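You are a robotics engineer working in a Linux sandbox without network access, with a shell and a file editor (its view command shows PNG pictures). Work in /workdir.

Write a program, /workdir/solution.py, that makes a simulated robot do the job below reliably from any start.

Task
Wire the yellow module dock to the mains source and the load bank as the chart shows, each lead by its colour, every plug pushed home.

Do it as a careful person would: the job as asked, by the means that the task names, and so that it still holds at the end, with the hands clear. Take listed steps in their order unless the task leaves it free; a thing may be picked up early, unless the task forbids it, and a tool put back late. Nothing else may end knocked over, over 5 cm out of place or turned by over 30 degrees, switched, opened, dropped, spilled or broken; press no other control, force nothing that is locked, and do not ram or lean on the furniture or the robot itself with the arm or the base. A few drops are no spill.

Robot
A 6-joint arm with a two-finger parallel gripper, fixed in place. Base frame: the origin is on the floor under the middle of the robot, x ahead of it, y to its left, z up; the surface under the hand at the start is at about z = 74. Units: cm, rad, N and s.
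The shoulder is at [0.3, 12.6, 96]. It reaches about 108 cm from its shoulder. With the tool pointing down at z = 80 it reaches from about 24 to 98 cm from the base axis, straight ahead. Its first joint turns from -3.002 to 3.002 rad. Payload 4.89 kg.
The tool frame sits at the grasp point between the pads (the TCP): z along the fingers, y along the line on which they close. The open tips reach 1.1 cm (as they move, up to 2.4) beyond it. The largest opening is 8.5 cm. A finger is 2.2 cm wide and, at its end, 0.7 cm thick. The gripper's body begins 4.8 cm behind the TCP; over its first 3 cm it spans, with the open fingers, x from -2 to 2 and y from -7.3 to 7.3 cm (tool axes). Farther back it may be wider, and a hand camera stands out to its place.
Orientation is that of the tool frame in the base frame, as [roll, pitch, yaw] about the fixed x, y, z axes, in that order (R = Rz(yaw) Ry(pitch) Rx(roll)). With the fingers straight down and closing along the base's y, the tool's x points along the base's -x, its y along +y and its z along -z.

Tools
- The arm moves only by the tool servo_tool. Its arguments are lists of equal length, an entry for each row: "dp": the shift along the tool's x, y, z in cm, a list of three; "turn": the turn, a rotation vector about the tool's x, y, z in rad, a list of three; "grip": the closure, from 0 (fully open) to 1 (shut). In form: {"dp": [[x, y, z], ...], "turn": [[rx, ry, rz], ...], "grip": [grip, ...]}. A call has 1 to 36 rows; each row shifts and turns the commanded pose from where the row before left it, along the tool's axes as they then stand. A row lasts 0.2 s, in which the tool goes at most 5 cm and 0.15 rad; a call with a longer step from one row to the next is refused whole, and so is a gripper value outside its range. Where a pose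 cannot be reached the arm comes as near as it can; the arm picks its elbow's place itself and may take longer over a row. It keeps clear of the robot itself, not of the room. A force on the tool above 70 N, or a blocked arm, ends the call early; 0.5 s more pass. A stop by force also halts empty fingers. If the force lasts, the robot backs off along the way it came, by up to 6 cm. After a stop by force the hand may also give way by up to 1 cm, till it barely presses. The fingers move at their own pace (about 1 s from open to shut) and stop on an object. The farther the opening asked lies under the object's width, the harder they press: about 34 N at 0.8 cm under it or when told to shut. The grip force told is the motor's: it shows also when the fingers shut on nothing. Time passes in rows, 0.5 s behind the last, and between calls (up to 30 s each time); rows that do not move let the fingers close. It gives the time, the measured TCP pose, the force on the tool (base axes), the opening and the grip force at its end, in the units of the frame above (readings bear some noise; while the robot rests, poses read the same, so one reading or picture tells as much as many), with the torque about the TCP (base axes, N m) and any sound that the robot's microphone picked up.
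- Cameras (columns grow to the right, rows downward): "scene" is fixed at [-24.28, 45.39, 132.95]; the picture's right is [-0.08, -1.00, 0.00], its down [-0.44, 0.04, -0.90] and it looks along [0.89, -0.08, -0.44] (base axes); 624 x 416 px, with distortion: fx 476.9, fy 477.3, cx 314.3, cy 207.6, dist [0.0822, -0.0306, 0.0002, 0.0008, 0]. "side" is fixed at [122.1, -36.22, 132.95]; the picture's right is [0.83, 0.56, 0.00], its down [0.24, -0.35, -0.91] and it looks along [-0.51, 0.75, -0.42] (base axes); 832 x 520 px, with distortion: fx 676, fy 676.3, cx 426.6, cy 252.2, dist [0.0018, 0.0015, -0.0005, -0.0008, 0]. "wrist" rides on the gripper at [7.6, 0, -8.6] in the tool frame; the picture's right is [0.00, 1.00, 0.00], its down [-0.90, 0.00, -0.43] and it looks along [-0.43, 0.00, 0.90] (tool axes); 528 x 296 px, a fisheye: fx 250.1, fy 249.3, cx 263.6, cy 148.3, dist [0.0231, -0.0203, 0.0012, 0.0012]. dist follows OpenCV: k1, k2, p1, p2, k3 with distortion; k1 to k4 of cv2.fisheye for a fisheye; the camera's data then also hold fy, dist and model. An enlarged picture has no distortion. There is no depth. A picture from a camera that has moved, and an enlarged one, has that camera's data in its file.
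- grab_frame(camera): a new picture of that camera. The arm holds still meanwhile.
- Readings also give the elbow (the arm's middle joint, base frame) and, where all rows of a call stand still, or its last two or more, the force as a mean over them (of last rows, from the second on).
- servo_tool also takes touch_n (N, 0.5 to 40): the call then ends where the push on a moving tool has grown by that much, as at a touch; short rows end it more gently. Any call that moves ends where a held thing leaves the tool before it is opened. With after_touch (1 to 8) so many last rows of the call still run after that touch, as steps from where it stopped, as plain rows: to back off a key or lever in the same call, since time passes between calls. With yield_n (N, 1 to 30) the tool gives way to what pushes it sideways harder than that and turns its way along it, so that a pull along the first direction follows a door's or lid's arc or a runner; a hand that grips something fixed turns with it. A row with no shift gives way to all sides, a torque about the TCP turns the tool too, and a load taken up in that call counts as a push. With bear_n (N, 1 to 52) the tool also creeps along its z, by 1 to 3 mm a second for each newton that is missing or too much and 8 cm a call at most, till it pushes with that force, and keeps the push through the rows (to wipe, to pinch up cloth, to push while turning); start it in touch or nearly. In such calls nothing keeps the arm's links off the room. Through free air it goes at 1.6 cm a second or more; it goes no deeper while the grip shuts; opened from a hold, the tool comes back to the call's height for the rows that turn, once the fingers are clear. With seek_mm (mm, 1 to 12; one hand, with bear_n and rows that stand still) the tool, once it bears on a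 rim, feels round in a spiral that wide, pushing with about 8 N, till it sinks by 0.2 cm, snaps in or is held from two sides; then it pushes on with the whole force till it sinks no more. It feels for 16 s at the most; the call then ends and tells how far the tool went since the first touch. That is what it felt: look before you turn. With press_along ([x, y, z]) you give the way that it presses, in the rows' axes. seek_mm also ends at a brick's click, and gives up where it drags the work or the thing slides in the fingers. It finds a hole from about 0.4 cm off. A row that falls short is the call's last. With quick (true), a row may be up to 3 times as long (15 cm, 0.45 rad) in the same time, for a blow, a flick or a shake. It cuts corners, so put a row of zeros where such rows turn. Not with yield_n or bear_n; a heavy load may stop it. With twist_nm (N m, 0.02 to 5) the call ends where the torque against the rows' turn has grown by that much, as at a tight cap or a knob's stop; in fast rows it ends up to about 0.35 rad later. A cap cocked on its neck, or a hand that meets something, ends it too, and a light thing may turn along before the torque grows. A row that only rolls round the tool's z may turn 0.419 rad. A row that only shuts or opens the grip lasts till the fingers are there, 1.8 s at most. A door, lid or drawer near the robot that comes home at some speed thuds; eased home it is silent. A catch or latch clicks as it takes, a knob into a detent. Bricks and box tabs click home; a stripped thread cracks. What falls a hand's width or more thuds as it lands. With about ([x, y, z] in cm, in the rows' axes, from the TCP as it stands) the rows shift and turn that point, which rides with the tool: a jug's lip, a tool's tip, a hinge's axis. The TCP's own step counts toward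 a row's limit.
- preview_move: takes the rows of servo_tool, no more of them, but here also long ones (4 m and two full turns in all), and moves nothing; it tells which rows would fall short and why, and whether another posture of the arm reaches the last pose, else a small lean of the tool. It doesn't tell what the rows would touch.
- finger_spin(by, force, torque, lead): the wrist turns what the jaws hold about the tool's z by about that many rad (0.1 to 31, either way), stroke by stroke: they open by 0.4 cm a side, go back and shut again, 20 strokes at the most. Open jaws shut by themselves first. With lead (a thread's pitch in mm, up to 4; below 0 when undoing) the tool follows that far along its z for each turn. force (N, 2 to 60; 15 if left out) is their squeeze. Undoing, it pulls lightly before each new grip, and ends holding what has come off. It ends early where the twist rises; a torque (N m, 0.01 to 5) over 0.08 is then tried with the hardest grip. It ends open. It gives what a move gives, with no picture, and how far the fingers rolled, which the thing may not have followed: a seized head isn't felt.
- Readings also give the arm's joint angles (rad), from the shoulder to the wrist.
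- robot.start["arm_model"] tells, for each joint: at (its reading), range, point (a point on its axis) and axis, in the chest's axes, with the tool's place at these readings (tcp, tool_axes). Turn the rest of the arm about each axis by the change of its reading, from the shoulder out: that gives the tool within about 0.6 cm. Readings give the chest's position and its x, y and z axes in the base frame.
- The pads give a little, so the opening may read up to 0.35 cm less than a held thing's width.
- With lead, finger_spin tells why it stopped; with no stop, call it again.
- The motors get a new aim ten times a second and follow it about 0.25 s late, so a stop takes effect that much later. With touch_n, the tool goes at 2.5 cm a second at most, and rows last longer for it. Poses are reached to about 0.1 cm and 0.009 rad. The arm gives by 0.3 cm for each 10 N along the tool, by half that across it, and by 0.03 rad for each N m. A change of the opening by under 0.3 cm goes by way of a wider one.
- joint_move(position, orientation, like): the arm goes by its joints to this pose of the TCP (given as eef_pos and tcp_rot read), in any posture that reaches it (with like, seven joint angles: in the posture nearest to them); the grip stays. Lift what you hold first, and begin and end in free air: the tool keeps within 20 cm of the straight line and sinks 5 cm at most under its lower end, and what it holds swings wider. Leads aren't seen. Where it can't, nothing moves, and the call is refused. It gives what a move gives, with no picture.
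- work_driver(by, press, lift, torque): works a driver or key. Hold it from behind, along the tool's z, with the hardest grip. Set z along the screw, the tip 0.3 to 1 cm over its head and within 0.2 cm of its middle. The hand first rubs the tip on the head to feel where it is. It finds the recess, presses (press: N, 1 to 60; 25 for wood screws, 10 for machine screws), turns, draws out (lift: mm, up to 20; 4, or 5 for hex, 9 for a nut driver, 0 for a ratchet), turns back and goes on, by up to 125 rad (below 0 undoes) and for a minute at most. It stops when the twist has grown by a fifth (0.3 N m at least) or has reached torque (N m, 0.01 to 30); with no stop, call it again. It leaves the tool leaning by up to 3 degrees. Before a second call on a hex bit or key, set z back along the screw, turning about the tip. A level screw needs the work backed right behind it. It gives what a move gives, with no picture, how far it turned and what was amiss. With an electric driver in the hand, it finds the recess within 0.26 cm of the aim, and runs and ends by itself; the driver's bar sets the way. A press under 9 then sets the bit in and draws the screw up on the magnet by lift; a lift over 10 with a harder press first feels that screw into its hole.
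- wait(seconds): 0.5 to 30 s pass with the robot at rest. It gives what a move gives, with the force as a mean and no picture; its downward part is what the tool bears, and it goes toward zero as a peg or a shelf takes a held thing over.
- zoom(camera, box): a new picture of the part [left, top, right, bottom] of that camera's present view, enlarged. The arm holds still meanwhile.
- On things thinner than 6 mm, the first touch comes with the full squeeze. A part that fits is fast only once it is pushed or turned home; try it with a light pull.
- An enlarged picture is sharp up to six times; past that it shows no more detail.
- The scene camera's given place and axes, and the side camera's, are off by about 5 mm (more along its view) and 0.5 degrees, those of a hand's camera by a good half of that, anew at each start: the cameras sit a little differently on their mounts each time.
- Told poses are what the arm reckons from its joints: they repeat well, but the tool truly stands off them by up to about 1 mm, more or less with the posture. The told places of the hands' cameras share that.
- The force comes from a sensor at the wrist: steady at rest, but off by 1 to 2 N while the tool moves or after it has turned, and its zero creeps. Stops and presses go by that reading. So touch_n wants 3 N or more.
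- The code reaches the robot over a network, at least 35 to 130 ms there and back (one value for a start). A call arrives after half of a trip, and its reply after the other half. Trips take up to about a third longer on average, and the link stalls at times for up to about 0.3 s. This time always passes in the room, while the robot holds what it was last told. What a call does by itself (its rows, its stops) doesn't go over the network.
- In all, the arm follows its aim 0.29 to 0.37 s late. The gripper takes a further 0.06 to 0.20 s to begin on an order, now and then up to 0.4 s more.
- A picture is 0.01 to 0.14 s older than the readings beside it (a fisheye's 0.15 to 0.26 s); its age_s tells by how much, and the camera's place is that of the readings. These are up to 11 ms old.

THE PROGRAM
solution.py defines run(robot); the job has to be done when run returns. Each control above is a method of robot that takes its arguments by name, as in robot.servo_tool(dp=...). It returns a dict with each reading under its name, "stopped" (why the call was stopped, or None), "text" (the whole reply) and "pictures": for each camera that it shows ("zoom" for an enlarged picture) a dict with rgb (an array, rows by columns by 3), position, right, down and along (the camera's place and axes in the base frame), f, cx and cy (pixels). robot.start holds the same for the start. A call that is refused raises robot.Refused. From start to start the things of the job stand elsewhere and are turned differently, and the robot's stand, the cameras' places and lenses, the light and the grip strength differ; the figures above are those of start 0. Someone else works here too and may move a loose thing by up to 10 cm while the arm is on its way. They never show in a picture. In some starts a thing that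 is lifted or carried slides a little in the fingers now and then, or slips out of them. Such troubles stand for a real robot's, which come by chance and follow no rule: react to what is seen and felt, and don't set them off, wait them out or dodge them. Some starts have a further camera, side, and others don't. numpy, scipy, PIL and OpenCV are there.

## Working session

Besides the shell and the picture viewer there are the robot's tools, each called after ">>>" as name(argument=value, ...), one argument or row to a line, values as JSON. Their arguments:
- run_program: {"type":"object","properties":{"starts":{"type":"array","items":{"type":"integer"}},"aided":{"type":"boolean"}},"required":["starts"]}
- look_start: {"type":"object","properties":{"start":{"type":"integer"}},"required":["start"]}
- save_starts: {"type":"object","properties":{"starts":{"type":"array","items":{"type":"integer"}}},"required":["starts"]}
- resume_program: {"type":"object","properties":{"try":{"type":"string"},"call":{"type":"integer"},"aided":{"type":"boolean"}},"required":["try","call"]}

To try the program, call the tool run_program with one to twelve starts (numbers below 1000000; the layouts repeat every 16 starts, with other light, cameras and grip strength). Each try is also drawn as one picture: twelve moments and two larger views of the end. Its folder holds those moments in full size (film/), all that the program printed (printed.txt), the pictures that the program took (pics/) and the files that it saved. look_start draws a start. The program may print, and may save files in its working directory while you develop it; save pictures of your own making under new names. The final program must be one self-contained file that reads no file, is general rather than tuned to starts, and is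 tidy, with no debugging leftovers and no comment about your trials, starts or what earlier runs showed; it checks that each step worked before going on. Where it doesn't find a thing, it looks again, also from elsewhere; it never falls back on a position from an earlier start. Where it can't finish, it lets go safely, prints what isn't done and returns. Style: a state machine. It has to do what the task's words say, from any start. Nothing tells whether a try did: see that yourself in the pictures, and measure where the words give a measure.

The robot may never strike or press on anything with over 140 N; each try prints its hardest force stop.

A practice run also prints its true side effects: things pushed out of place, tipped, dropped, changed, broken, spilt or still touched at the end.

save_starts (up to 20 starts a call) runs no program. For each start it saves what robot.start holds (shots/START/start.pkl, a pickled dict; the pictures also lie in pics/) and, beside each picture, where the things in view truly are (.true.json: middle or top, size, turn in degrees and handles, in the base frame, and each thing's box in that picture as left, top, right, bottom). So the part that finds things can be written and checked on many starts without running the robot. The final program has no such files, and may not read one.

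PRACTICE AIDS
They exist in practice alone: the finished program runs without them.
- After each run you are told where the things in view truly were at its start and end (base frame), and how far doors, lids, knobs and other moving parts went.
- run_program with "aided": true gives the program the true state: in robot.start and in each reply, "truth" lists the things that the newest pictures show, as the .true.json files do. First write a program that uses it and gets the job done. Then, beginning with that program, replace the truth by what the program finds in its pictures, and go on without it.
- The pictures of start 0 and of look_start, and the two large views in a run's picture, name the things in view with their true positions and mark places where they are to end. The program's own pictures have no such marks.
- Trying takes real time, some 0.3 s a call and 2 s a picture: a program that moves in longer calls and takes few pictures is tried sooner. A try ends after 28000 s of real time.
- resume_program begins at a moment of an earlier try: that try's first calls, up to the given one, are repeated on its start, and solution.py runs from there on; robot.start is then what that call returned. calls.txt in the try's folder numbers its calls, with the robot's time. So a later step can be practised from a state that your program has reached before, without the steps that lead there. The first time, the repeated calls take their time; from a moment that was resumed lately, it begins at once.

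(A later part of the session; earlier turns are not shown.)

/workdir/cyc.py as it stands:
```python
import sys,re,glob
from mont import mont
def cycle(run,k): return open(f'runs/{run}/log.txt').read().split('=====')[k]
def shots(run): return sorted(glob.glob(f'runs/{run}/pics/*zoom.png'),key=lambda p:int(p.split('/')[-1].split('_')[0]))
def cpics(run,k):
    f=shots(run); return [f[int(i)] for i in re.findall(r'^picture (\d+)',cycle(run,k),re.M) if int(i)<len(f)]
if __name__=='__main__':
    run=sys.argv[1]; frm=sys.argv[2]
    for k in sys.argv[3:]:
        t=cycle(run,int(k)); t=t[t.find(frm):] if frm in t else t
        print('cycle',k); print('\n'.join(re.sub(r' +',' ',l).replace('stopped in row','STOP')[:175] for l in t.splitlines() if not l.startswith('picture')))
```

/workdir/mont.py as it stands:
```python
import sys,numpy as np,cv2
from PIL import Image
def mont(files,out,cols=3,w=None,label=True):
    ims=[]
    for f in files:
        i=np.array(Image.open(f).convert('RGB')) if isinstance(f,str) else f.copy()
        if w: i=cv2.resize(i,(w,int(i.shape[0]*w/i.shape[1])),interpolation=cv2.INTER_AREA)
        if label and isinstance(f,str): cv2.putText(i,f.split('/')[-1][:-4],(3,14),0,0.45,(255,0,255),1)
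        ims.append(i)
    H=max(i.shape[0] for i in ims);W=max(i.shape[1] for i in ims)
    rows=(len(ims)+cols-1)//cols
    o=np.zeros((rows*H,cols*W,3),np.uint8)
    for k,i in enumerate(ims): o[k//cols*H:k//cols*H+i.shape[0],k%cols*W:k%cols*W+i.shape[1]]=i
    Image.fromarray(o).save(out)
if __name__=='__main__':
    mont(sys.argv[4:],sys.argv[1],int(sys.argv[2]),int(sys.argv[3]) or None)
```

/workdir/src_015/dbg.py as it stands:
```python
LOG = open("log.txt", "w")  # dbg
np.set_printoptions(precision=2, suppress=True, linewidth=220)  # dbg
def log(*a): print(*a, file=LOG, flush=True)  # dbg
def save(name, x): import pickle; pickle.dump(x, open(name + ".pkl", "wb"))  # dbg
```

```bash
cd /workdir; grep -n "passed its" runs/024_start22/log.txt | cut -c1-200; python3 cyc.py 024_start22 "close" 2 4 5 6 | cut -c1-165; python3 - <<'E'
from cyc import *
run='024_start22'
f=[cpics(run,k)[1] for k in (2,3,4,5,8,9,10,11)]+[cpics(run,5)[4]]
mont(f,'pics/m.png',3,480)
E
```

```text
255:move 825.4 [38.76 38.92 76.94] [2.86 0.   0.11] err [ 0.01 -0.14  0.67] F [0.81 1.26 2.9 ] w 1.9 snap stopped in row 1: the force on the tool passed its
cycle 2
close [-11.28 -21.26 0.74] [-0.24 -0.97 0.02] fit 0.95 firm [-2.9 0.01 0.22] o4.0 t-0.30 c0.46 ('dock', 'W')
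-- GRASP yellow ('dock', 'U')
move 468.2 [44.85 38.21 96.27] [3.38 0.01 0.22] err [ 0.1 -0. -0.03] F [-0.18 0.16 0.18] w 3.88 
wary
move 474.1 [42.34 37.52 84.56] [3.38 0.01 0.22] err [-0.08 -0.01 0.03] F [ 0.35 -0.05 -0.09] w 3.88 
move 476.8 [41.5 37.29 80.65] [3.38 0.01 0.22] err [ 0.08 -0. -0.07] F [-0.31 -0.31 0.01] w 3.88 
hover [ 0.01 0. -0. ] 0.00 fit 1.00
move 478.7 [41.04 37.16 78.51] [3.38 0.01 0.22] err [-0.08 -0.06 0.02] F [0.3 0.6 0.1] w 3.88 
move 480.8 [40.66 37.06 76.75] [3.38 0.01 0.22] err [ 0.07 0.02 -0.04] F [ 0.32 -0.27 0.07] w 3.88 
move 482.7 [40.73 37.08 76.71] [ 3.39 -0. 0.22] err [0.01 0. 0.01] F [ 0.48 -0.1 0.18] w 1.5 
-- SET_DOWN yellow ('dock', 'U')
place [-18.1 -19.8 2.76] [-3.8 0.01 0.2 ] False
move 489.2 [35.59 42.28 78.83] [2.48 0.01 0.2 ] err [0.03 0.06 0.01] F [-0.51 -0.03 -0.76] w 1.5 
move 491.3 [35.59 42.28 76.83] [2.48 0.01 0.2 ] err [ 0.03 0. -0.01] F [-0.07 0.33 0.57] w 1.5 
move 492.8 [35.62 42.28 76.82] [2.48 0.01 0.19] err [0.01 0. 0. ] F [0.02 0.19 0.7 ] w 2.45 
move 500.3 [38.09 40.48 92.53] [2.48 0.01 0.19] err [-0.09 -0.05 -0.05] F [ 0.09 0. -1.29] w 2.45 
cycle 4
close [ 0.5 -23.33 0.74] [ 0.99 -0.16 0.01] fit 1.00 firm [-0.94 0. 0.21] o3.2 t0.00 c0.01 
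-- GRASP green ('dock', 'V')
move 600.2 [43.34 30.67 96.3 ] [-0.94 0. 0.21] err [ 0.01 -0.02 0.08] F [-3.11 3.04 0.43] w 3.16 snap 

move 602.1 [44.78 28.7 84.56] [-0.94 0. 0.21] err [-0. 0. -0.09] F [-2.51 3.34 0.36] w 3.16 snap 
move 604.7 [45.26 28.04 80.64] [-0.94 0. 0.21] err [ 0.04 -0.06 0.02] F [ 0.1 -0.16 0.16] w 3.16 snap 
hover [ 0. -0.01 -0. ] 0.00 fit 1.00
move 606.6 [45.52 27.67 78.49] [-0.94 0. 0.21] err [-0.03 0.06 0.02] F [ 0. 0.2 -0.2] w 3.16 snap 
move 608.8 [45.74 27.37 76.73] [-0.94 0. 0.21] err [ 0.03 -0.05 -0.04] F [-0.25 0.05 -0.11] w 3.16 snap 
move 610.7 [45.77 27.32 76.69] [-0.94 0. 0.2 ] err [0. 0. 0.01] F [-0.29 0.13 0.12] w 1.43 snap 
-- CARRY green ('dock', 'V')
move 617.5 [46.78 37.29 93.21] [ 0.79 0. -0.25] err [-0.07 0.1 0. ] F [ 2.68 -4.37 0.3 ] w 0.0 snap STOP 29: the held thing left the tool; t
move 619.5 [46.71 37.39 93.21] [ 0.79 -0.01 -0.25] err [0. 0. 0.] F [ 2.63 -4.58 0.38] w 2.99 snap 
cycle 5
close [-4.81 -7.1 2.27] [ 0.31 0.79 -0.52] fit 0.86 firm [ 0.09 -0.05 -0.13] o4.0 t-0.30 c2.56 
-- GRASP green ('dock', 'V')
move 648.6 [55.51 42.81 98.76] [ 0.09 -0.05 -0.13] err [0.02 0.06 0.07] F [ 1.55 -2.61 0.11] w 3.88 snap 
wary
move 654.6 [54.07 42.05 86.87] [ 0.09 -0.05 -0.13] err [ 0.05 -0.03 0. ] F [-0.12 0.4 -0.11] w 3.88 snap 
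move 657.3 [53.58 41.8 82.91] [ 0.09 -0.05 -0.13] err [-0.03 0.04 0. ] F [ 0.56 -0.13 0.11] w 3.88 snap 
hover [-0.09 -0.16 -0.05] 0.01 fit 0.83
move 659.2 [53.29 41.47 80.73] [ 0.09 -0.05 -0.13] err [0.01 0.02 0.02] F [-0.4 0. 1.1] w 3.88 snap 
move 661.0 [53.07 41.36 78.94] [ 0.09 -0.05 -0.13] err [0.12 0.06 0.44] F [0.4 0.4 0. ] w 3.88 snap STOP 6: the force on the tool changed by
move 662.3 [53.19 41.42 79.38] [ 0.1 -0.05 -0.12] err [-0.02 0. 0.02] F [-0.25 -0.07 0.09] w 3.88 snap 
move 669.8 [55.04 42.37 95.26] [ 0.1 -0.05 -0.12] err [ 0.06 0. -0.06] F [-0.1 0.11 -0.55] w 3.88 snap 
cycle 6
close [-4.42 -6.59 2.14] [ 0.42 0.76 -0.49] fit 0.93 firm [ 0.17 0.21 -0.12] o3.2 t0.00 c2.43 
-- GRASP green ('dock', 'V')
move 702.6 [57.91 37.96 97.51] [ 0.17 0.21 -0.12] err [-0.03 -0.08 -0.02] F [ 0.3 0.74 -0.45] w 3.2 snap 
wary
move 708.5 [56.05 40.15 85.86] [ 0.17 0.21 -0.12] err [-0.02 0.08 -0.01] F [ 0.09 -0.33 0.93] w 3.2 snap 
move 711.1 [55.43 40.88 81.97] [ 0.17 0.21 -0.12] err [-0.01 -0.05 -0. ] F [0.2 0.04 0. ] w 3.2 snap 
hover [-0.18 0.3 -0.1 ] -0.10 fit 0.89
move 712.8 [54.83 41.55 79.84] [ 0.17 0.21 -0.12] err [ 0.51 -0.55 1.63] F [-0.6 -1. 2.4] w 3.2 snap STOP 1: the force on the tool changed by
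move 714.1 [55.34 41. 81.47] [ 0.16 0.21 -0.12] err [0.01 0. 0. ] F [-0.58 -1.11 2.61] w 3.2 snap 
move 721.6 [57.74 38.07 97.02] [ 0.16 0.21 -0.12] err [ 0.04 0.07 -0.17] F [ 0.6 -0.13 0.16] w 3.2 snap 
```

View /workdir/pics/m.png

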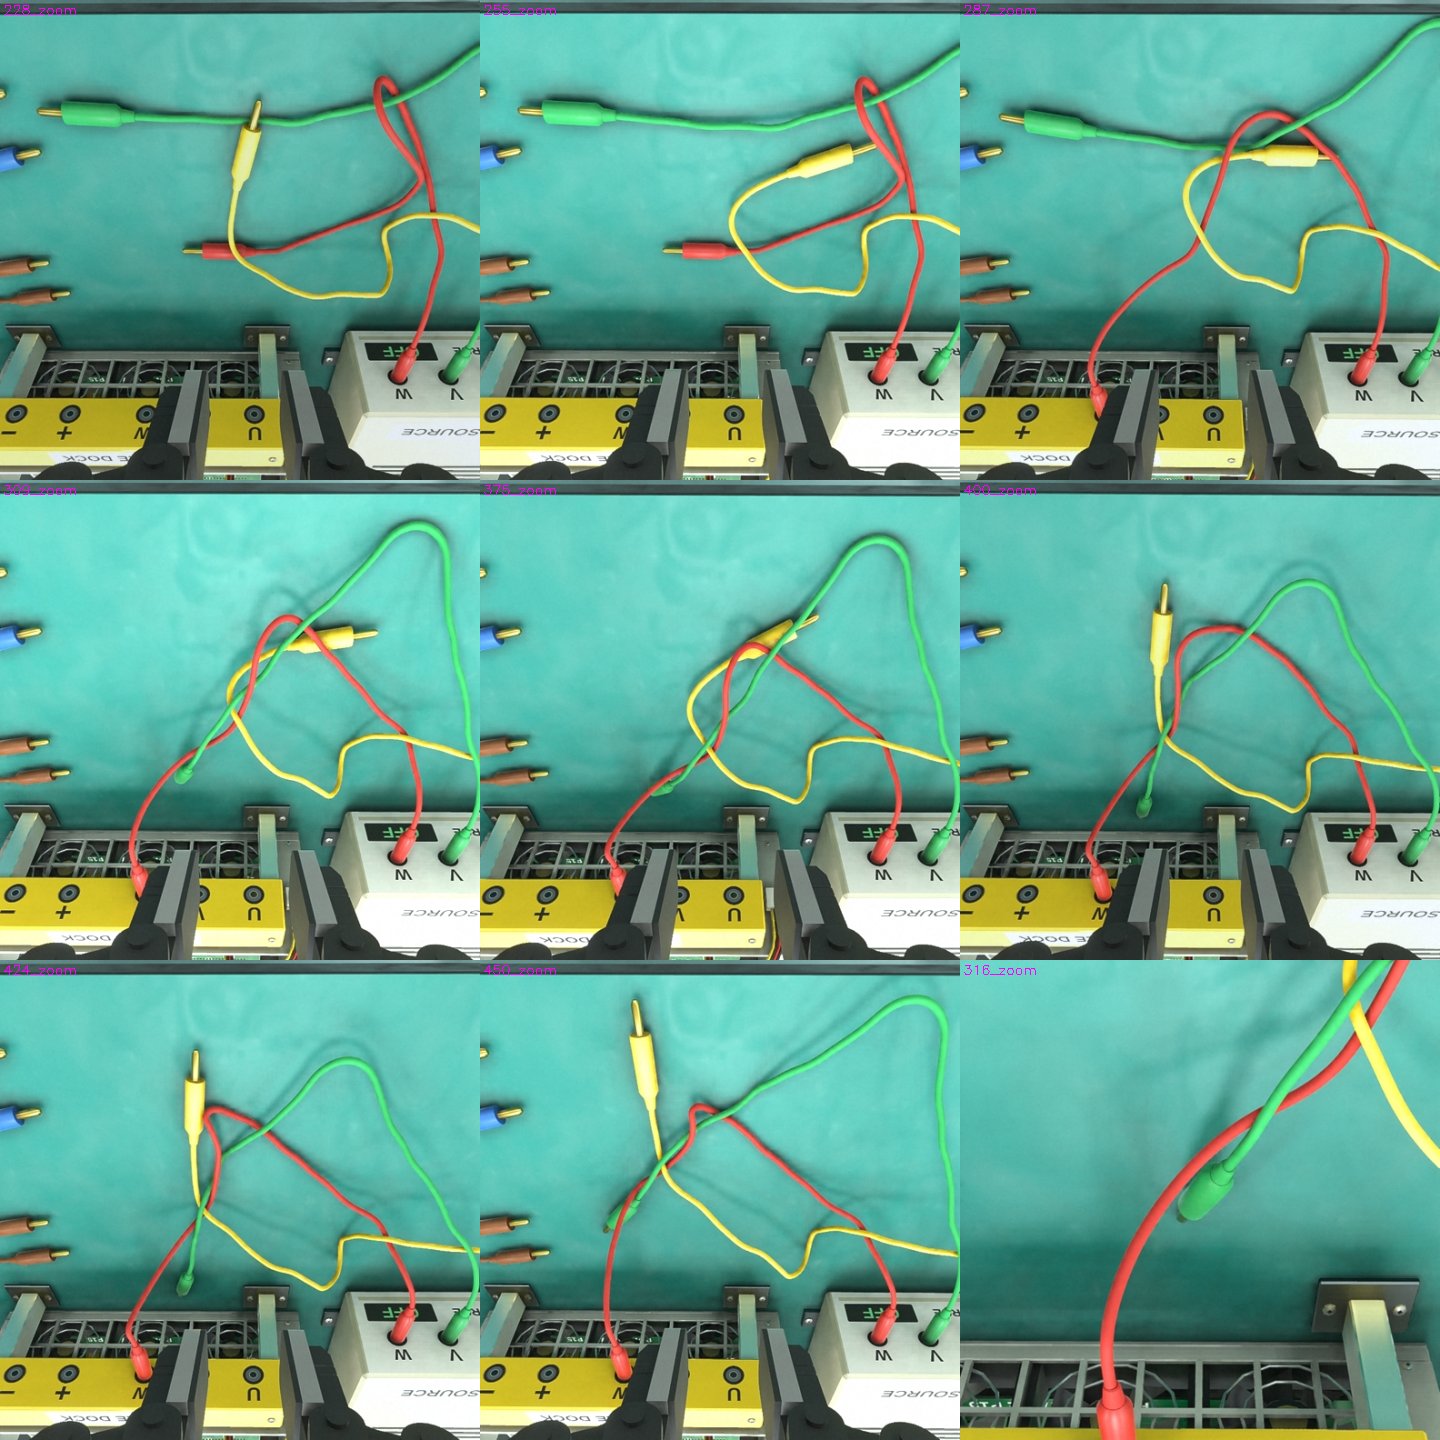

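```bash
cd /workdir && ls && wc -l src/*.py && cat build.py && cat src/f_job.py
```

```text
build.py
cyc.py
dev.py
ed.py
lib0.py
lib1.py
mkres.py
mont.py
ovw.py
pics
runs
seg.py
shots
solution.py
src
src_012
src_015
start0
summ.py
t1.py
t10.py
t11.py
t12.py
t13.py
t14.py
t15.py
t16.py
t17.py
t18.py
t19.py
t2lib.py
t3.py
t4.py
t5.py
t6.py
t7.py
t8.py
t9.py
x1.py
x2.py
x3.py
xlib.py
  118 src/a_geom.py
  159 src/b_arm.py
  166 src/c_station.py
  245 src/d_plugs.py
    4 src/dbg.py
  313 src/e_plan.py
  587 src/f_job.py
 1592 total
import glob,sys
final='final' in sys.argv
src=[open(f).read() for f in sorted(glob.glob('/workdir/src/[a-z]_*.py'))]
src.insert(1,open('/workdir/src/dbg.py').read())
s=''.join(src)
for a in sys.argv[1:]:
    if a.endswith('.py'): s+=open(a).read()
if final: s=''.join(l for l in s.splitlines(True) if not l.rstrip().endswith('# dbg'))
compile(s,'solution.py','exec')
open('/workdir/solution.py','w').write(s); print(len(s.splitlines()),'lines')


# ---------------------------------------------------------------- the job

# The chart: each lead's two sockets, the one away from the dock first.
WIRING = {"yellow": [("source", "U"), ("dock", "U")],
          "red": [("source", "W"), ("dock", "W")],
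          "green": [("source", "V"), ("dock", "V")],
          "brown": [("load", "+"), ("dock", "+")],
          "blue": [("load", "-"), ("dock", "-")]}
# Views of the socket rows: row, turn from straight on, lean, distance.
SURVEY_VIEWS = [("dock", 0.0, 0.6, 27), ("dock", 0.6, 0.2, 29), ("source", 0.5, 0.2, 24), ("source", -0.4, 0.4, 24),
                ("dock", -0.6, 0.2, 29), ("load", -0.6, 0.25, 24), ("load", 0.3, 0.45, 24)]
# Where to look for the plugs of the source's leads (mirrored for the load's), in station coordinates.
SEARCH_PLACES = [(-11, -13, 0), (-32, -13, 0), (11, -13, 0), (-18, -30, 0), (-11, -5, 0)]
# Where to look for the cable of a plug that does not show.
TRACE_PLACES = [(-18, -25, 0), (-42, -25, 0), (8, -25, 0), (-16, -12, 0)]
# Turn, roll and lean of the hand at which a cable that has caught on it slides off.
SHEDDING = [(0, 0.9, 0), (0, -0.9, 0), (0, 0, 1.3), (1.5, 0, 1.3), (-1.5, 0, 1.3), (0, 0, -0.7), (0, 1.3, 0.3), (0, -1.3, 0.3)]
KNUCKLES = np.array([2.0, 0.0, -9.0])     # in the tool frame
# Offsets (to the right, up) at which the pin feels for the hole.
POKES = [(0, 0), (0, -0.4), (0, 0.4), (0, -0.8), (0, 0.8), (0.35, 0.2), (-0.35, 0.2), (0.35, -0.2), (-0.35, -0.2)]
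SHUT, NOTHING, LOOSE = 0.0, 0.2, 3.0      # openings
TRAVEL_HEIGHT, CARRY_HEIGHT, HAUL_HEIGHT, FREE_HEIGHT = 23.0, 17.0, 26.0, 31.0
HOME_WITHIN = 0.25
CLEARLY = 0.7               # a fit above this leaves no doubt
TRIES_PER_LEAD = 20

# A loose plug that could be taken next, and the leads whose cables would hang over it.
Option = namedtuple("Option", "cost colour plug under")


class Caught(Exception):
    """A cable has caught on the hand and does not come off."""


class State(Enum):
    SURVEY = auto()     # find the sockets
    CHOOSE = auto()     # find the loose plugs and pick the next one
    INSPECT = auto()    # look at it closely and plan the grasp
    TRACE = auto()      # a plug does not show, so plan a pinch on its cable
    GRASP = auto()
    HAUL = auto()       # bring that plug back onto the bench by its cable
    SET_DOWN = auto()   # lay it where it can be taken better
    CARRY = auto()      # bring it before its socket and see how it lies in the fingers
    ENTER = auto()      # feel the pin into the hole
    PUSH = auto()       # push it home, let go and look
    REGRIP = auto()     # take hold of a plug that is in its socket but not home
    CHECK = auto()      # look at all the sockets once more
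    FINISH = auto()


class Job:
    def __init__(self, robot):
        self.robot, self.arm = robot, Arm(robot)
        self.station = None
        self.fitted = {}                # socket -> colour of the plug in it
        self.proud = {}                 # socket -> how far its plug stands out
        self.tries, self.misses, self.pushes, self.asides = Counter(), Counter(), Counter(), Counter()
        self.traced = Counter()         # (lead, plugs fitted by then) -> how often its cable was sought
        self.failed = []                # grasps not to be repeated
        self.make_room_for = None       # the socket out of whose way the chosen plug is to be laid
        self.moved = None               # the lead that was last taken hold of
        self.checks, self.roll = 0, 0.0
        self.colour = self.socket = self.plug = self.grasp = self.held = self.room = None
        self.overview, self.found = [], []

    def run(self):
        state = State.SURVEY
        try:
            while state is not State.FINISH:
                log("=====" if state is State.CHOOSE else "--", state.name, self.colour, self.socket)  # dbg
                state = getattr(self, "on_" + state.name.lower())()
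            self.on_finish()
        except (Caught, self.robot.Refused) as trouble:
            self.arm.grip(LOOSE)
            print("Not done:", "; ".join([str(trouble)] + self.faults()) + ".")

    # ------------------------------------------------------------ moving and looking

    def travel(self, position, angles, opening=None):
        """Go somewhere over the top of everything on the bench; tells whether nothing was in the way."""
        arm, height = self.arm, BENCH_ABOUT + TRAVEL_HEIGHT
        if arm.wary:
            self.come_free()
        up, over = np.r_[arm.aim[:2], max(arm.aim[2], height)], np.r_[position[:2], max(position[2], height)]
        above = [(arm.kinematics.in_reach(*pose), pose[1]) for pose in [(up, arm.angles), (over, angles)]]
        if not arm.follow(above + [(position, angles)], opening=opening) and not arm.stopped and arm.position[2] > height - 2:
            arm.swing(above[1][0] + UP * 6, angles)
            arm.move(position, angles)
        arm.wary = bool(arm.stopped and self.fitted)
        return not arm.stopped

    def look(self, point, angles, distance, half, slope=0.25):
        """A picture of a point, from the nearest pose to the wanted one that is in reach."""
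        for ease in (0.0, 0.25, 0.5, 0.75, 1.0):
            for lean in (0.0, 0.15, -0.15, -0.3, -0.45):
                eased = np.array(angles) + ease * np.array([0, -0.15 - angles[1], 0]) + [0, 0, lean]
                position = self.arm.viewpoint(point, eased, distance - 3 * ease, slope)
                position[2] = max(position[2], BENCH_ABOUT + TRAVEL_HEIGHT - 1)
                if self.arm.kinematics.reaches(position, eased):
                    return self.arm.picture(point, half) if self.travel(position, eased) else None
        log("unreachable view", point, angles)  # dbg
        return None

    def look_around(self, point, half, distance, variant=0):
        """Pictures of a point from three sides; each variant looks from other places."""
        sides = [[(0.35, -0.1), (0.0, 0.42), (-0.35, -0.1)], [(0.45, 0.3), (0.0, -0.1), (-0.45, 0.3)],
                 [(0.2, 0.0), (0.15, 0.6), (-0.3, 0.45)]][variant % 3]
        views = [self.look(point, [self.station.heading, roll, lean], distance, half)
                 for roll, lean in (sides if self.arm.angles[1] >= 0 else sides[::-1])]
        return [view for view in views if view]

    def back_out(self, opening, distance=16.0):
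        """Let go and draw the hand back along the fingers."""
        self.arm.grip(opening)
        self.arm.wary = True
        self.arm.move(self.arm.kinematics.in_reach(self.arm.position - self.arm.axes[:, 2] * distance, self.arm.angles))

    def come_free(self):
        """Rise gently; if a cable has caught on the hand, slacken it and tilt the hand till it slides off."""
        arm, station, room = self.arm, self.station, Room(self.station, self.fitted)
        for tilt in SHEDDING * 2:
            arm.move(arm.kinematics.in_reach(np.r_[arm.position[:2], max(arm.position[2], station.bench + FREE_HEIGHT)], arm.angles))
            if not arm.stopped:
                arm.wary = False
                return
            knuckles = arm.position + arm.axes @ KNUCKLES + unit(arm.force + 1e-6) * 7
            knuckles -= station.axes[:, 1] * max(station.local(knuckles)[1] + 10, 0)
            for part in ([arm.angles], np.linspace(arm.angles, np.add(tilt, [station.heading, 0, 0]), 6)[1:]):
                arm.follow([(room.lift_clear(knuckles - tool_axes(angles) @ KNUCKLES, angles, arm.opening), angles) for angles in part])
        raise Caught("a cable has caught on the hand")

    def is_loose(self, points):
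        """Whether a loose plug could have its middle at these points."""
        local = self.station.local(points)
        free = (local[..., 1] < 4) & (local[..., 1] > BENCH_EDGE - 3) & (np.min([box_distance(local, box) for box in FURNITURE], 0) > 0.0)
        free &= box_distance(local, DOCK_BAR) > 2.0
        for socket in self.fitted:
            free &= np.linalg.norm(points - self.station.socket(socket) + self.station.inward(socket) * 3, axis=-1) > 3.0
        return free

    def open_sockets(self, colour):
        return [socket for socket in WIRING[colour] if socket not in self.fitted]

    def side(self, colour):
        """1 for a lead of the source, -1 for one of the load, whose places are mirrored."""
        return 1 if WIRING[colour][0][0] == "source" else -1

    def holding(self):
        return 2 * BODY_RADIUS - 0.3 < self.arm.width < 2 * BODY_RADIUS + 0.15

    # ------------------------------------------------------------ finding the sockets

    def sight_row(self, row, turn, lean, distance):
        """Look at a row of sockets and refit the station; tells how many sockets showed."""
        station = self.station
        known = any(seen == row for _, seen, _ in station.sightings)
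        if not known and row != "dock":
            station.expect(row)
        pose = station.rows[row]
        half = max(map(abs, ROWS[row].values())) + (4 if known else 8)
        view = self.look(pose[:3], [pose[3] + turn, 0, lean], distance, half, 0.05)
        found = find_row(view, pose, ROWS[row], 2 if known else 6) if view else {}
        if len(found) >= (1 if known else max(2, len(ROWS[row]) - 2)) or (found and row != "dock" and station.agrees(view, row, found)):
            station.sightings.append((view, row, found))
            self.arm.mount, misfit = station.adjust(self.arm.mount)
            log("row", row, list(found), station.rows[row], "misfit %.3f" % misfit)  # dbg
            return len(found)
        return 0

    def dock_guesses(self):
        """Rough poses of the dock: from the fixed cameras first, then from a sweep with the wrist camera."""
        for camera in ("scene", "side"):
            if camera in self.robot.start["pictures"]:
                yield find_dock(View(self.robot.start["pictures"][camera]))
        for heading in (0.6, 0.0, 1.2, -0.6, -1.2):
            self.travel(direction(heading) * 50 + UP * (BENCH_ABOUT + 42), [heading, 0, 0.1])
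            for camera in ("wrist", "scene"):
                yield find_dock(View(self.robot.grab_frame(camera=camera)["pictures"][camera]))

    def on_survey(self):
        for pose, fit in self.dock_guesses():
            if fit > 0.4:
                self.station, self.arm.mount = Station(pose), np.zeros(6)
                if self.sight_row("dock", 0.0, 0.1, 34) or self.sight_row("dock", 0.2, 0.35, 38):
                    break
        else:
            self.station = None
            return State.FINISH
        for view in SURVEY_VIEWS:
            self.sight_row(*view)
        for row in ROWS:
            for turn, lean in [(0.0, 0.55), (-0.3, 0.1), (0.4, 0.3), (-0.7, 0.5)]:
                if self.station.times_seen(row) < 2:
                    self.sight_row(row, turn, lean, 26)
        log("station", self.station.rows, self.arm.mount)  # dbg
        save("station", (self.station.rows, self.arm.mount))  # dbg
        return State.CHOOSE

    # ------------------------------------------------------------ choosing and taking a plug

    def pending(self):
        """The leads still to be worked on, on one side of the dock at a time."""
        leads = [colour for colour, sockets in WIRING.items() if self.open_sockets(colour)
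                 and self.tries[colour] < TRIES_PER_LEAD and self.station.times_seen(sockets[0][0])]
        leads.sort(key=lambda colour: self.misses[colour] // 3)
        return [colour for colour in leads if WIRING[colour][0][0] == WIRING[leads[0]][0][0]]

    def loose_plugs(self, views, leads):
        """The plugs of these leads in the pictures, without faint ghosts of the fitted ones."""
        station, found = self.station, []
        for colour in leads:
            fitted = [Plug(station.socket(socket) - station.inward(socket) * BODY / 2, station.inward(socket), 1.0)
                      for socket in WIRING[colour] if socket in self.fitted]
            plugs = [plug for plug in find_plugs(views, colour, station.bench, self.is_loose)
                     if plug.fit > CLEARLY or not any(covers(other, plug, views) for other in fitted)]
            found += [(colour, plug) for plug in plugs[:2 - len(fitted)]]
        return found

    def search(self, leads):
        """Find the loose plugs of these leads, going on to further places till any shows clearly."""
        best = 0.0, [], []
        for place in SEARCH_PLACES:
            around = self.station.place(np.multiply(place, [self.side(leads[0]), 1, 1]))
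            views = self.look_around(around, 23, 40, self.misses[leads[0]] // 2)
            found = self.loose_plugs(views, leads)
            best = max(best, (max([plug.fit for _, plug in found], default=0.0), found, views), key=lambda result: result[0])
            if best[0] > CLEARLY:
                break
        _, self.found, self.overview = best

    def would_hinder(self, lead, plug, grasp):
        """Whether the cable of that lead, once it hangs from the dock, would make this plug hard to take."""
        arc = arc_balls(self.station, WIRING[lead][1])
        room = Room(self.station, self.fitted, {"arc": np.repeat(arc, 10, 0)}, [other for _, other in self.found])
        return not grasp or (touches(grasp, arc) and all(other.cost > 1.5 for other in firm_grasps(plug, room, [0.0])))

    def on_choose(self):
        """Finish a lead before the next, from the panels outward, but hang no cable over a loose plug."""
        leads, station = self.pending(), self.station
        if not leads:
            return State.CHECK
        self.search(leads)
        found = self.found
        for lead in leads:
            if all(colour != lead for colour, _ in found) and not (found and self.traced[lead, len(self.fitted)]):
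                self.colour = lead
                return State.TRACE
        room = Room(station, self.fitted, plugs=[plug for _, plug in found], failed=self.failed)
        options = []
        for colour, plug in found:
            grasp, inward = plan_grasp(plug, colour, room, self.arm.kinematics), station.local(plug.middle)[1]
< truncated lines 315-371 >
...s(room, self.colour, cost, origin, [-1]), self.arm.kinematics)
            at_edge = grasp and from_edge(grasp.position) < 0.8
            if at_edge or (grasp and not self.found and (not self.grasp or grasp.cost < self.grasp.cost)):
                self.grasp, self.room = grasp, room
            if at_edge:
                break
        if self.grasp or not self.found:
            self.tries[self.colour] += 2 if self.grasp else 5
        if not self.grasp:
            self.traced[self.colour, len(self.fitted)] += 1
            self.misses[self.colour] += 0 if self.found else 3
            return State.CHOOSE
        log("tow", station.local(self.grasp.position), self.grasp.angles, "o%.1f t%.2f c%.2f" % (self.grasp.opening, self.grasp.turn, self.grasp.cost))  # dbg
        return State.GRASP

    def give_up_grasp(self):
        self.failed.append(self.grasp)
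        self.back_out(self.grasp.opening)
        return self.missed()

    def on_grasp(self):
        arm, grasp, plug = self.arm, self.grasp, self.plug
        position, way = grasp.position, tool_axes(grasp.angles)[:, 2]
        if not self.travel(arm.kinematics.in_reach(position - way * 20, grasp.angles), grasp.angles, grasp.opening):
            return self.give_up_grasp()
        arm.wary = touches(grasp, self.room.balls[self.room.balls[:, 2] > self.station.bench + 5], 1.5)
        log("wary" * arm.wary)  # dbg
        if not arm.move(position - way * 8, grasp.angles) or not arm.move(position - way * 4, grasp.angles, touch_n=10):
            return self.give_up_grasp()
        if grasp.kind != "cable":
            plug = plug_nearby(arm.picture(plug.middle, 5.5, fingers_hide=False), self.colour, plug)
            log("hover", (plug.middle - self.plug.middle) @ plug_frame(plug.axis), "%.2f fit %.2f" % (wrap(bearing(plug.axis) - bearing(self.plug.axis)), plug.fit))  # dbg
            if plug.fit < 0.55 * self.plug.fit:
                return self.give_up_grasp()
            position = position + plug.middle - self.plug.middle
        arm.move(position - way * 1.8, grasp.angles, touch_n=6, rest=1)
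        if not arm.stopped:
            arm.move(position, grasp.angles, touch_n=5, step=0.4)
        if (position - arm.position) @ way > (0.5 if grasp.kind == "plug" else 0.3):
            return self.give_up_grasp()
        arm.grip(SHUT)
        if arm.width < NOTHING:
            return self.give_up_grasp()
        self.moved = self.colour
        if plug is None:
            return State.HAUL
        middle, axis = plug.middle, plug.axis
        if grasp.kind != "cable":
            pivot, turn = position + way * (TIPS - 0.5), rotvec(UP * grasp.turn)
            middle, axis = pivot + turn @ (middle - pivot), turn @ axis
        self.plug, between = Plug(middle, axis, plug.fit), [1, grasp.kind == "cable", 1]
        self.held = Plug(arm.axes.T @ (middle - arm.position) * between, unit(arm.axes.T @ axis * between), 1.0)
        if grasp.kind == "firm" and self.holding() and not self.make_room_for:
            return State.CARRY
        self.failed.append(grasp)
        return State.SET_DOWN

    def on_haul(self):
        """Lift the cable till its plug hangs free, swing it round its socket and lay it down along the panels."""
        arm, station, side = self.arm, self.station, self.side(self.colour)
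        right, inward, _ = station.local(arm.position)
        anchor = station.local(station.socket(WIRING[self.colour][0]))[0]
        far = anchor + side * np.sqrt(max(np.hypot(right - anchor, inward) - 3, 24) ** 2 - 16 ** 2)
        angles = [station.heading + side * 1.8, 0, 0]
        arm.wary = False
        arm.move(arm.position + UP * 1.5, step=0.5)
        arm.follow([(arm.kinematics.in_reach(station.place([right, -24, HAUL_HEIGHT]), arm.angles), arm.angles),
                    (station.place([far, -16, HAUL_HEIGHT - 2]), angles)], touch_n=7)
        self.robot.grab_frame(camera="scene")  # dbg
        arm.move(station.place([far - 7 * side, -16, 3.5]), angles, touch_n=7)
        self.robot.grab_frame(camera="scene")  # dbg
        self.failed.append(self.grasp)
        self.back_out(2.4)
        self.robot.grab_frame(camera="scene")  # dbg
        return State.CHOOSE

    def on_set_down(self):
        """Lay the held plug in a free place near where it was taken from."""
        arm, station, grasp = self.arm, self.station, self.grasp
        carried = arm.position[2] > station.bench + 7 and np.linalg.norm(arm.position - grasp.position) > 3
        around = station.place([station.local(self.plug.middle)[0], -16, 0])
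        cloud = cable_cloud(self.overview, station, around, 14.0, 13.0, {lead: None for lead in HUES if lead != self.colour})
        if self.make_room_for:
            cloud["arc"] = np.repeat(arc_balls(station, self.make_room_for) + [0, 0, 0, 1.0], 20, 0)
        level = grasp.angles * [1, not carried, 1]
        if grasp.kind != "cable":
            level[2] = np.clip(np.arctan(-self.held.axis[2] / self.held.axis[0]), min(level[2], 0), 0.6)

        def pose(middle, turn):
            angles = level + [turn, 0, 0]
            position = middle - tool_axes(angles) @ self.held.middle
            position[2] += max(0, station.bench + 0.2 - lowest(position[None], tool_axes(angles)[None], 2.6)[0])
            return position, angles

        anchors = [station.socket(socket) for socket in WIRING[self.colour] if socket in self.fitted]
        position, angles = plan_place(self.plug, Room(station, self.fitted, cloud), pose, arm, anchors,
                                      0.3 if grasp.kind == "cable" else 0.9, not carried)
        log("place", station.local(position), angles, carried)  # dbg
        clear = arm.position + UP * 1.0 - station.axes[:, 1] * np.clip(station.local(arm.position)[1] + 9, 0, 5)
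        if carried:
            height = station.bench + CARRY_HEIGHT
            arm.follow([(np.r_[clear[:2], height], arm.angles), (np.r_[position[:2], height], angles)], step=2.0, turn=0.1)
        arm.wary = True
        if arm.width > NOTHING and arm.follow([(clear, arm.angles)] * (not carried) + [(position + UP * 2.0, angles)],
                                              step=1.0, turn=0.06, touch_n=8):
            arm.move(position, angles, touch_n=4, step=0.5)
        self.back_out(max(arm.width + 1.0, 2.4))
        return State.CHOOSE

    # ------------------------------------------------------------ plugging in

    def socket_pose(self, depth, offset=(0, 0)):
        """The tool's pose with the held plug on the socket's axis and its pin that far in."""
        inward = self.station.inward(self.socket)
        tip = self.station.socket(self.socket) + inward * depth + self.station.axes @ [offset[0], 0, offset[1]]
        angles = np.array([bearing(inward) - np.arcsin(self.held.axis[1]), self.roll, np.arcsin(self.held.axis[2])])
        return self.tip_pose(tip, angles)

    def tip_pose(self, tip, angles):
        return tip - tool_axes(angles) @ (self.held.middle + self.held.axis * (BODY / 2 + PIN)), angles

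    def depth(self):
        """How far the pin is in the socket, going by the hand's position."""
        tip = self.arm.position + self.arm.axes @ (self.held.middle + self.held.axis * (BODY / 2 + PIN))
        return (tip - self.station.socket(self.socket)) @ self.station.inward(self.socket)

    def choose_roll(self):
        """Roll the hand about the plug as little as the arm's reach allows."""
        for self.roll in (0.0, -0.12, 0.12, -0.24, 0.24):
            if self.arm.kinematics.reaches(*self.socket_pose(PIN + 1.0)):
                return True
        self.roll = 0.0
        return False

    def on_carry(self):
        arm, station = self.arm, self.station
        self.choose_roll()
        lifted = arm.position - arm.axes[:, 2] * 5
        right, inward, _ = station.local(lifted)
        tip = station.socket(self.socket) - station.inward(self.socket) * 12 + UP * 3
        position, angles = self.tip_pose(tip, self.socket_pose(0)[1] - [0, 0, 0.45])
        arm.follow([(lifted, arm.angles), (station.place([right, min(inward, -10), CARRY_HEIGHT]), arm.angles),
                    (np.r_[position[:2], max(position[2], station.bench + CARRY_HEIGHT)], angles), (position, angles)],
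                   step=2.0, turn=0.1)
        if arm.width < NOTHING:
            arm.grip(LOOSE)
            return State.CHOOSE
        if arm.stopped or not self.holding():
            return State.SET_DOWN
        sightings = []
        for step in (np.zeros(3), UP * 3, station.axes @ [3, -2, 0]):
            if step.any():
                arm.move(arm.position + step, step=1.5)
            view = arm.picture(arm.position + arm.axes @ [-1.0, 0, 1.6], 4.2, fingers_hide=False)
            sightings.append(plug_in_hand(view, self.colour, arm, self.held))
            if sightings[-1].fit > 0.8:
                break
        self.held = max(sightings, key=lambda plug: plug.fit)
        lean, reach = np.arcsin(self.held.axis[2]), BODY / 2 - self.held.middle[0]
        if self.held.fit < 0.5 or not -0.08 < lean < 0.58 or reach < 1.45 or abs(self.held.axis[1]) > 0.1 or not self.choose_roll():
            return State.SET_DOWN
        return State.ENTER

    def on_enter(self):
        arm, inward = self.arm, self.station.inward(self.socket)
        position, angles = self.socket_pose(-3.0, (0, 1.0))
        arm.move(position, angles, step=2.0, rest=0)
        for number, offset in enumerate([(0, 0)] + POKES):
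            arm.move(*self.socket_pose(-0.7, offset), touch_n=10, step=1.0)
            if not arm.stopped:
                arm.move(*self.socket_pose(-0.5, offset))
                arm.move(*self.socket_pose(1.2, offset), touch_n=10, step=0.2, rest=1)
            depth = self.depth()
            log("poke", offset, "depth %.2f" % depth)  # dbg
            if not self.holding():
                break
            if not arm.stopped or (depth > 0.45 and number):
                return State.PUSH
            if number == 0:
                # The pin's tip is on the panel, which tells how far along the line of sight it is.
                sight = unit(self.held.middle + self.held.axis * (BODY / 2 + PIN) - CAMERA_AT)
                slide = np.clip(-depth / (inward @ arm.axes @ sight), -1.0, 1.0)
                self.held = self.held._replace(middle=self.held.middle + sight * slide)
            arm.move(arm.position - inward * (1.0 + max(depth, 0)), rest=1)
        arm.move(arm.position - inward * 4)
        self.misses[self.colour] += 1
        return State.SET_DOWN

    def on_push(self):
        arm, inward = self.arm, self.station.inward(self.socket)
        arm.heard = ""
        arm.move(arm.position + inward * (PIN + 0.7 - self.depth()), touch_n=20, step=0.2)
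        if not arm.stopped and "snap" not in arm.heard:
            arm.move(arm.position + inward * 0.6, touch_n=12, step=0.15)
        depth, snapped = self.depth(), "snap" in arm.heard
        arm.move(arm.position - inward * 0.4, opening=LOOSE, rest=4)
        arm.wary = True
        arm.move(arm.position + UP * 6 - inward * 0.5)
        socket = self.station.socket(self.socket)
        proud, fit = plug_in_socket([arm.picture(socket - inward * 3, 5.5, fingers_hide=False)], self.colour, socket, inward)
        log("pushed", self.colour, self.socket, "depth %.2f proud %.2f fit %.2f" % (depth, proud, fit), arm.heard)  # dbg
        self.pushes[self.socket] += 1
        self.proud.pop(self.socket, None)
        if fit < 0.45 and not snapped:
            self.fitted.pop(self.socket, None)
            return self.missed()
        self.fitted[self.socket] = self.colour
        if not snapped and proud > HOME_WITHIN:
            self.proud[self.socket] = proud
            if self.pushes[self.socket] < 6:
                return State.REGRIP
        self.misses[self.colour] = 0
        return State.CHOOSE

    def on_regrip(self):
        arm = self.arm
        self.held = Plug(np.array([-0.5, 0.0, TIPS - 0.5]), direction(np.pi, 0.2), 1.0)
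        self.choose_roll()
        position, angles = self.socket_pose(PIN - self.proud[self.socket])
        self.travel(position + UP * 4, angles, LOOSE)
        arm.move(position, angles, touch_n=6, step=0.8)
        arm.grip(SHUT)
        if not self.holding():
            self.pushes[self.socket] += 1
            self.back_out(LOOSE, 8.0)
            return State.CHOOSE
        if self.pushes[self.socket] % 3:
            return State.PUSH
        # Pushing has not helped, so something is in the way: draw the plug out and begin anew.
        inward = self.station.inward(self.socket)
        arm.move(arm.position - inward * 5, touch_n=25, step=0.5)
        del self.fitted[self.socket], self.proud[self.socket]
        self.plug = Plug(self.station.socket(self.socket) * [1, 1, 0] - inward * 20 + UP * (self.station.bench + BODY_RADIUS), inward, 1.0)
        self.grasp, self.make_room_for = Grasp(self.plug.middle, angles, LOOSE, 0.0, "firm", 0.0), None
        return State.CARRY

    # ------------------------------------------------------------ ending

    def on_check(self):
        station = self.station
        self.checks += 1
        for row, labels in [("load", "-+"), ("dock", "+-"), ("dock", "UVW"), ("source", "UVW")]:
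            sockets = [(row, label) for label in labels if (row, label) in self.fitted]
            if not sockets:
                continue
            middle = np.mean([station.socket(socket) - station.inward(socket) * 3 for socket in sockets], 0)
            views = self.look_around(middle, 9.5, 27)
            for socket in sockets if views else ():
                proud, fit = plug_in_socket(views, self.fitted[socket], station.socket(socket), station.inward(socket))
                log("check", socket, "proud %.2f fit %.2f" % (proud, fit))  # dbg
                self.proud.pop(socket, None)
                if fit < 0.4:
                    del self.fitted[socket]
                elif proud > HOME_WITHIN:
                    self.proud[socket] = proud
        if self.checks > 5:
            return State.FINISH
        for socket in self.proud:
            if self.pushes[socket] < 8:
                self.socket, self.colour = socket, self.fitted[socket]
                return State.REGRIP
        return State.CHOOSE if self.pending() else State.FINISH

    def faults(self):
        return [f"the {colour} plug is not {'home ' if socket in self.fitted else ''}in {' '.join(socket)}"
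                for colour, sockets in WIRING.items() for socket in sockets
                if socket not in self.fitted or socket in self.proud]

    def on_finish(self):
        if self.station is None:
            print("Not done: the yellow dock was not found, so no lead is wired.")
            return
        self.travel(self.station.place([0, -20, 36]), [self.station.heading, 0, 0], WIDEST)
        print("Not done: " + "; ".join(self.faults()) + "." if self.faults() else "All ten plugs are home.")


def run(robot):
    Job(robot).run()
```

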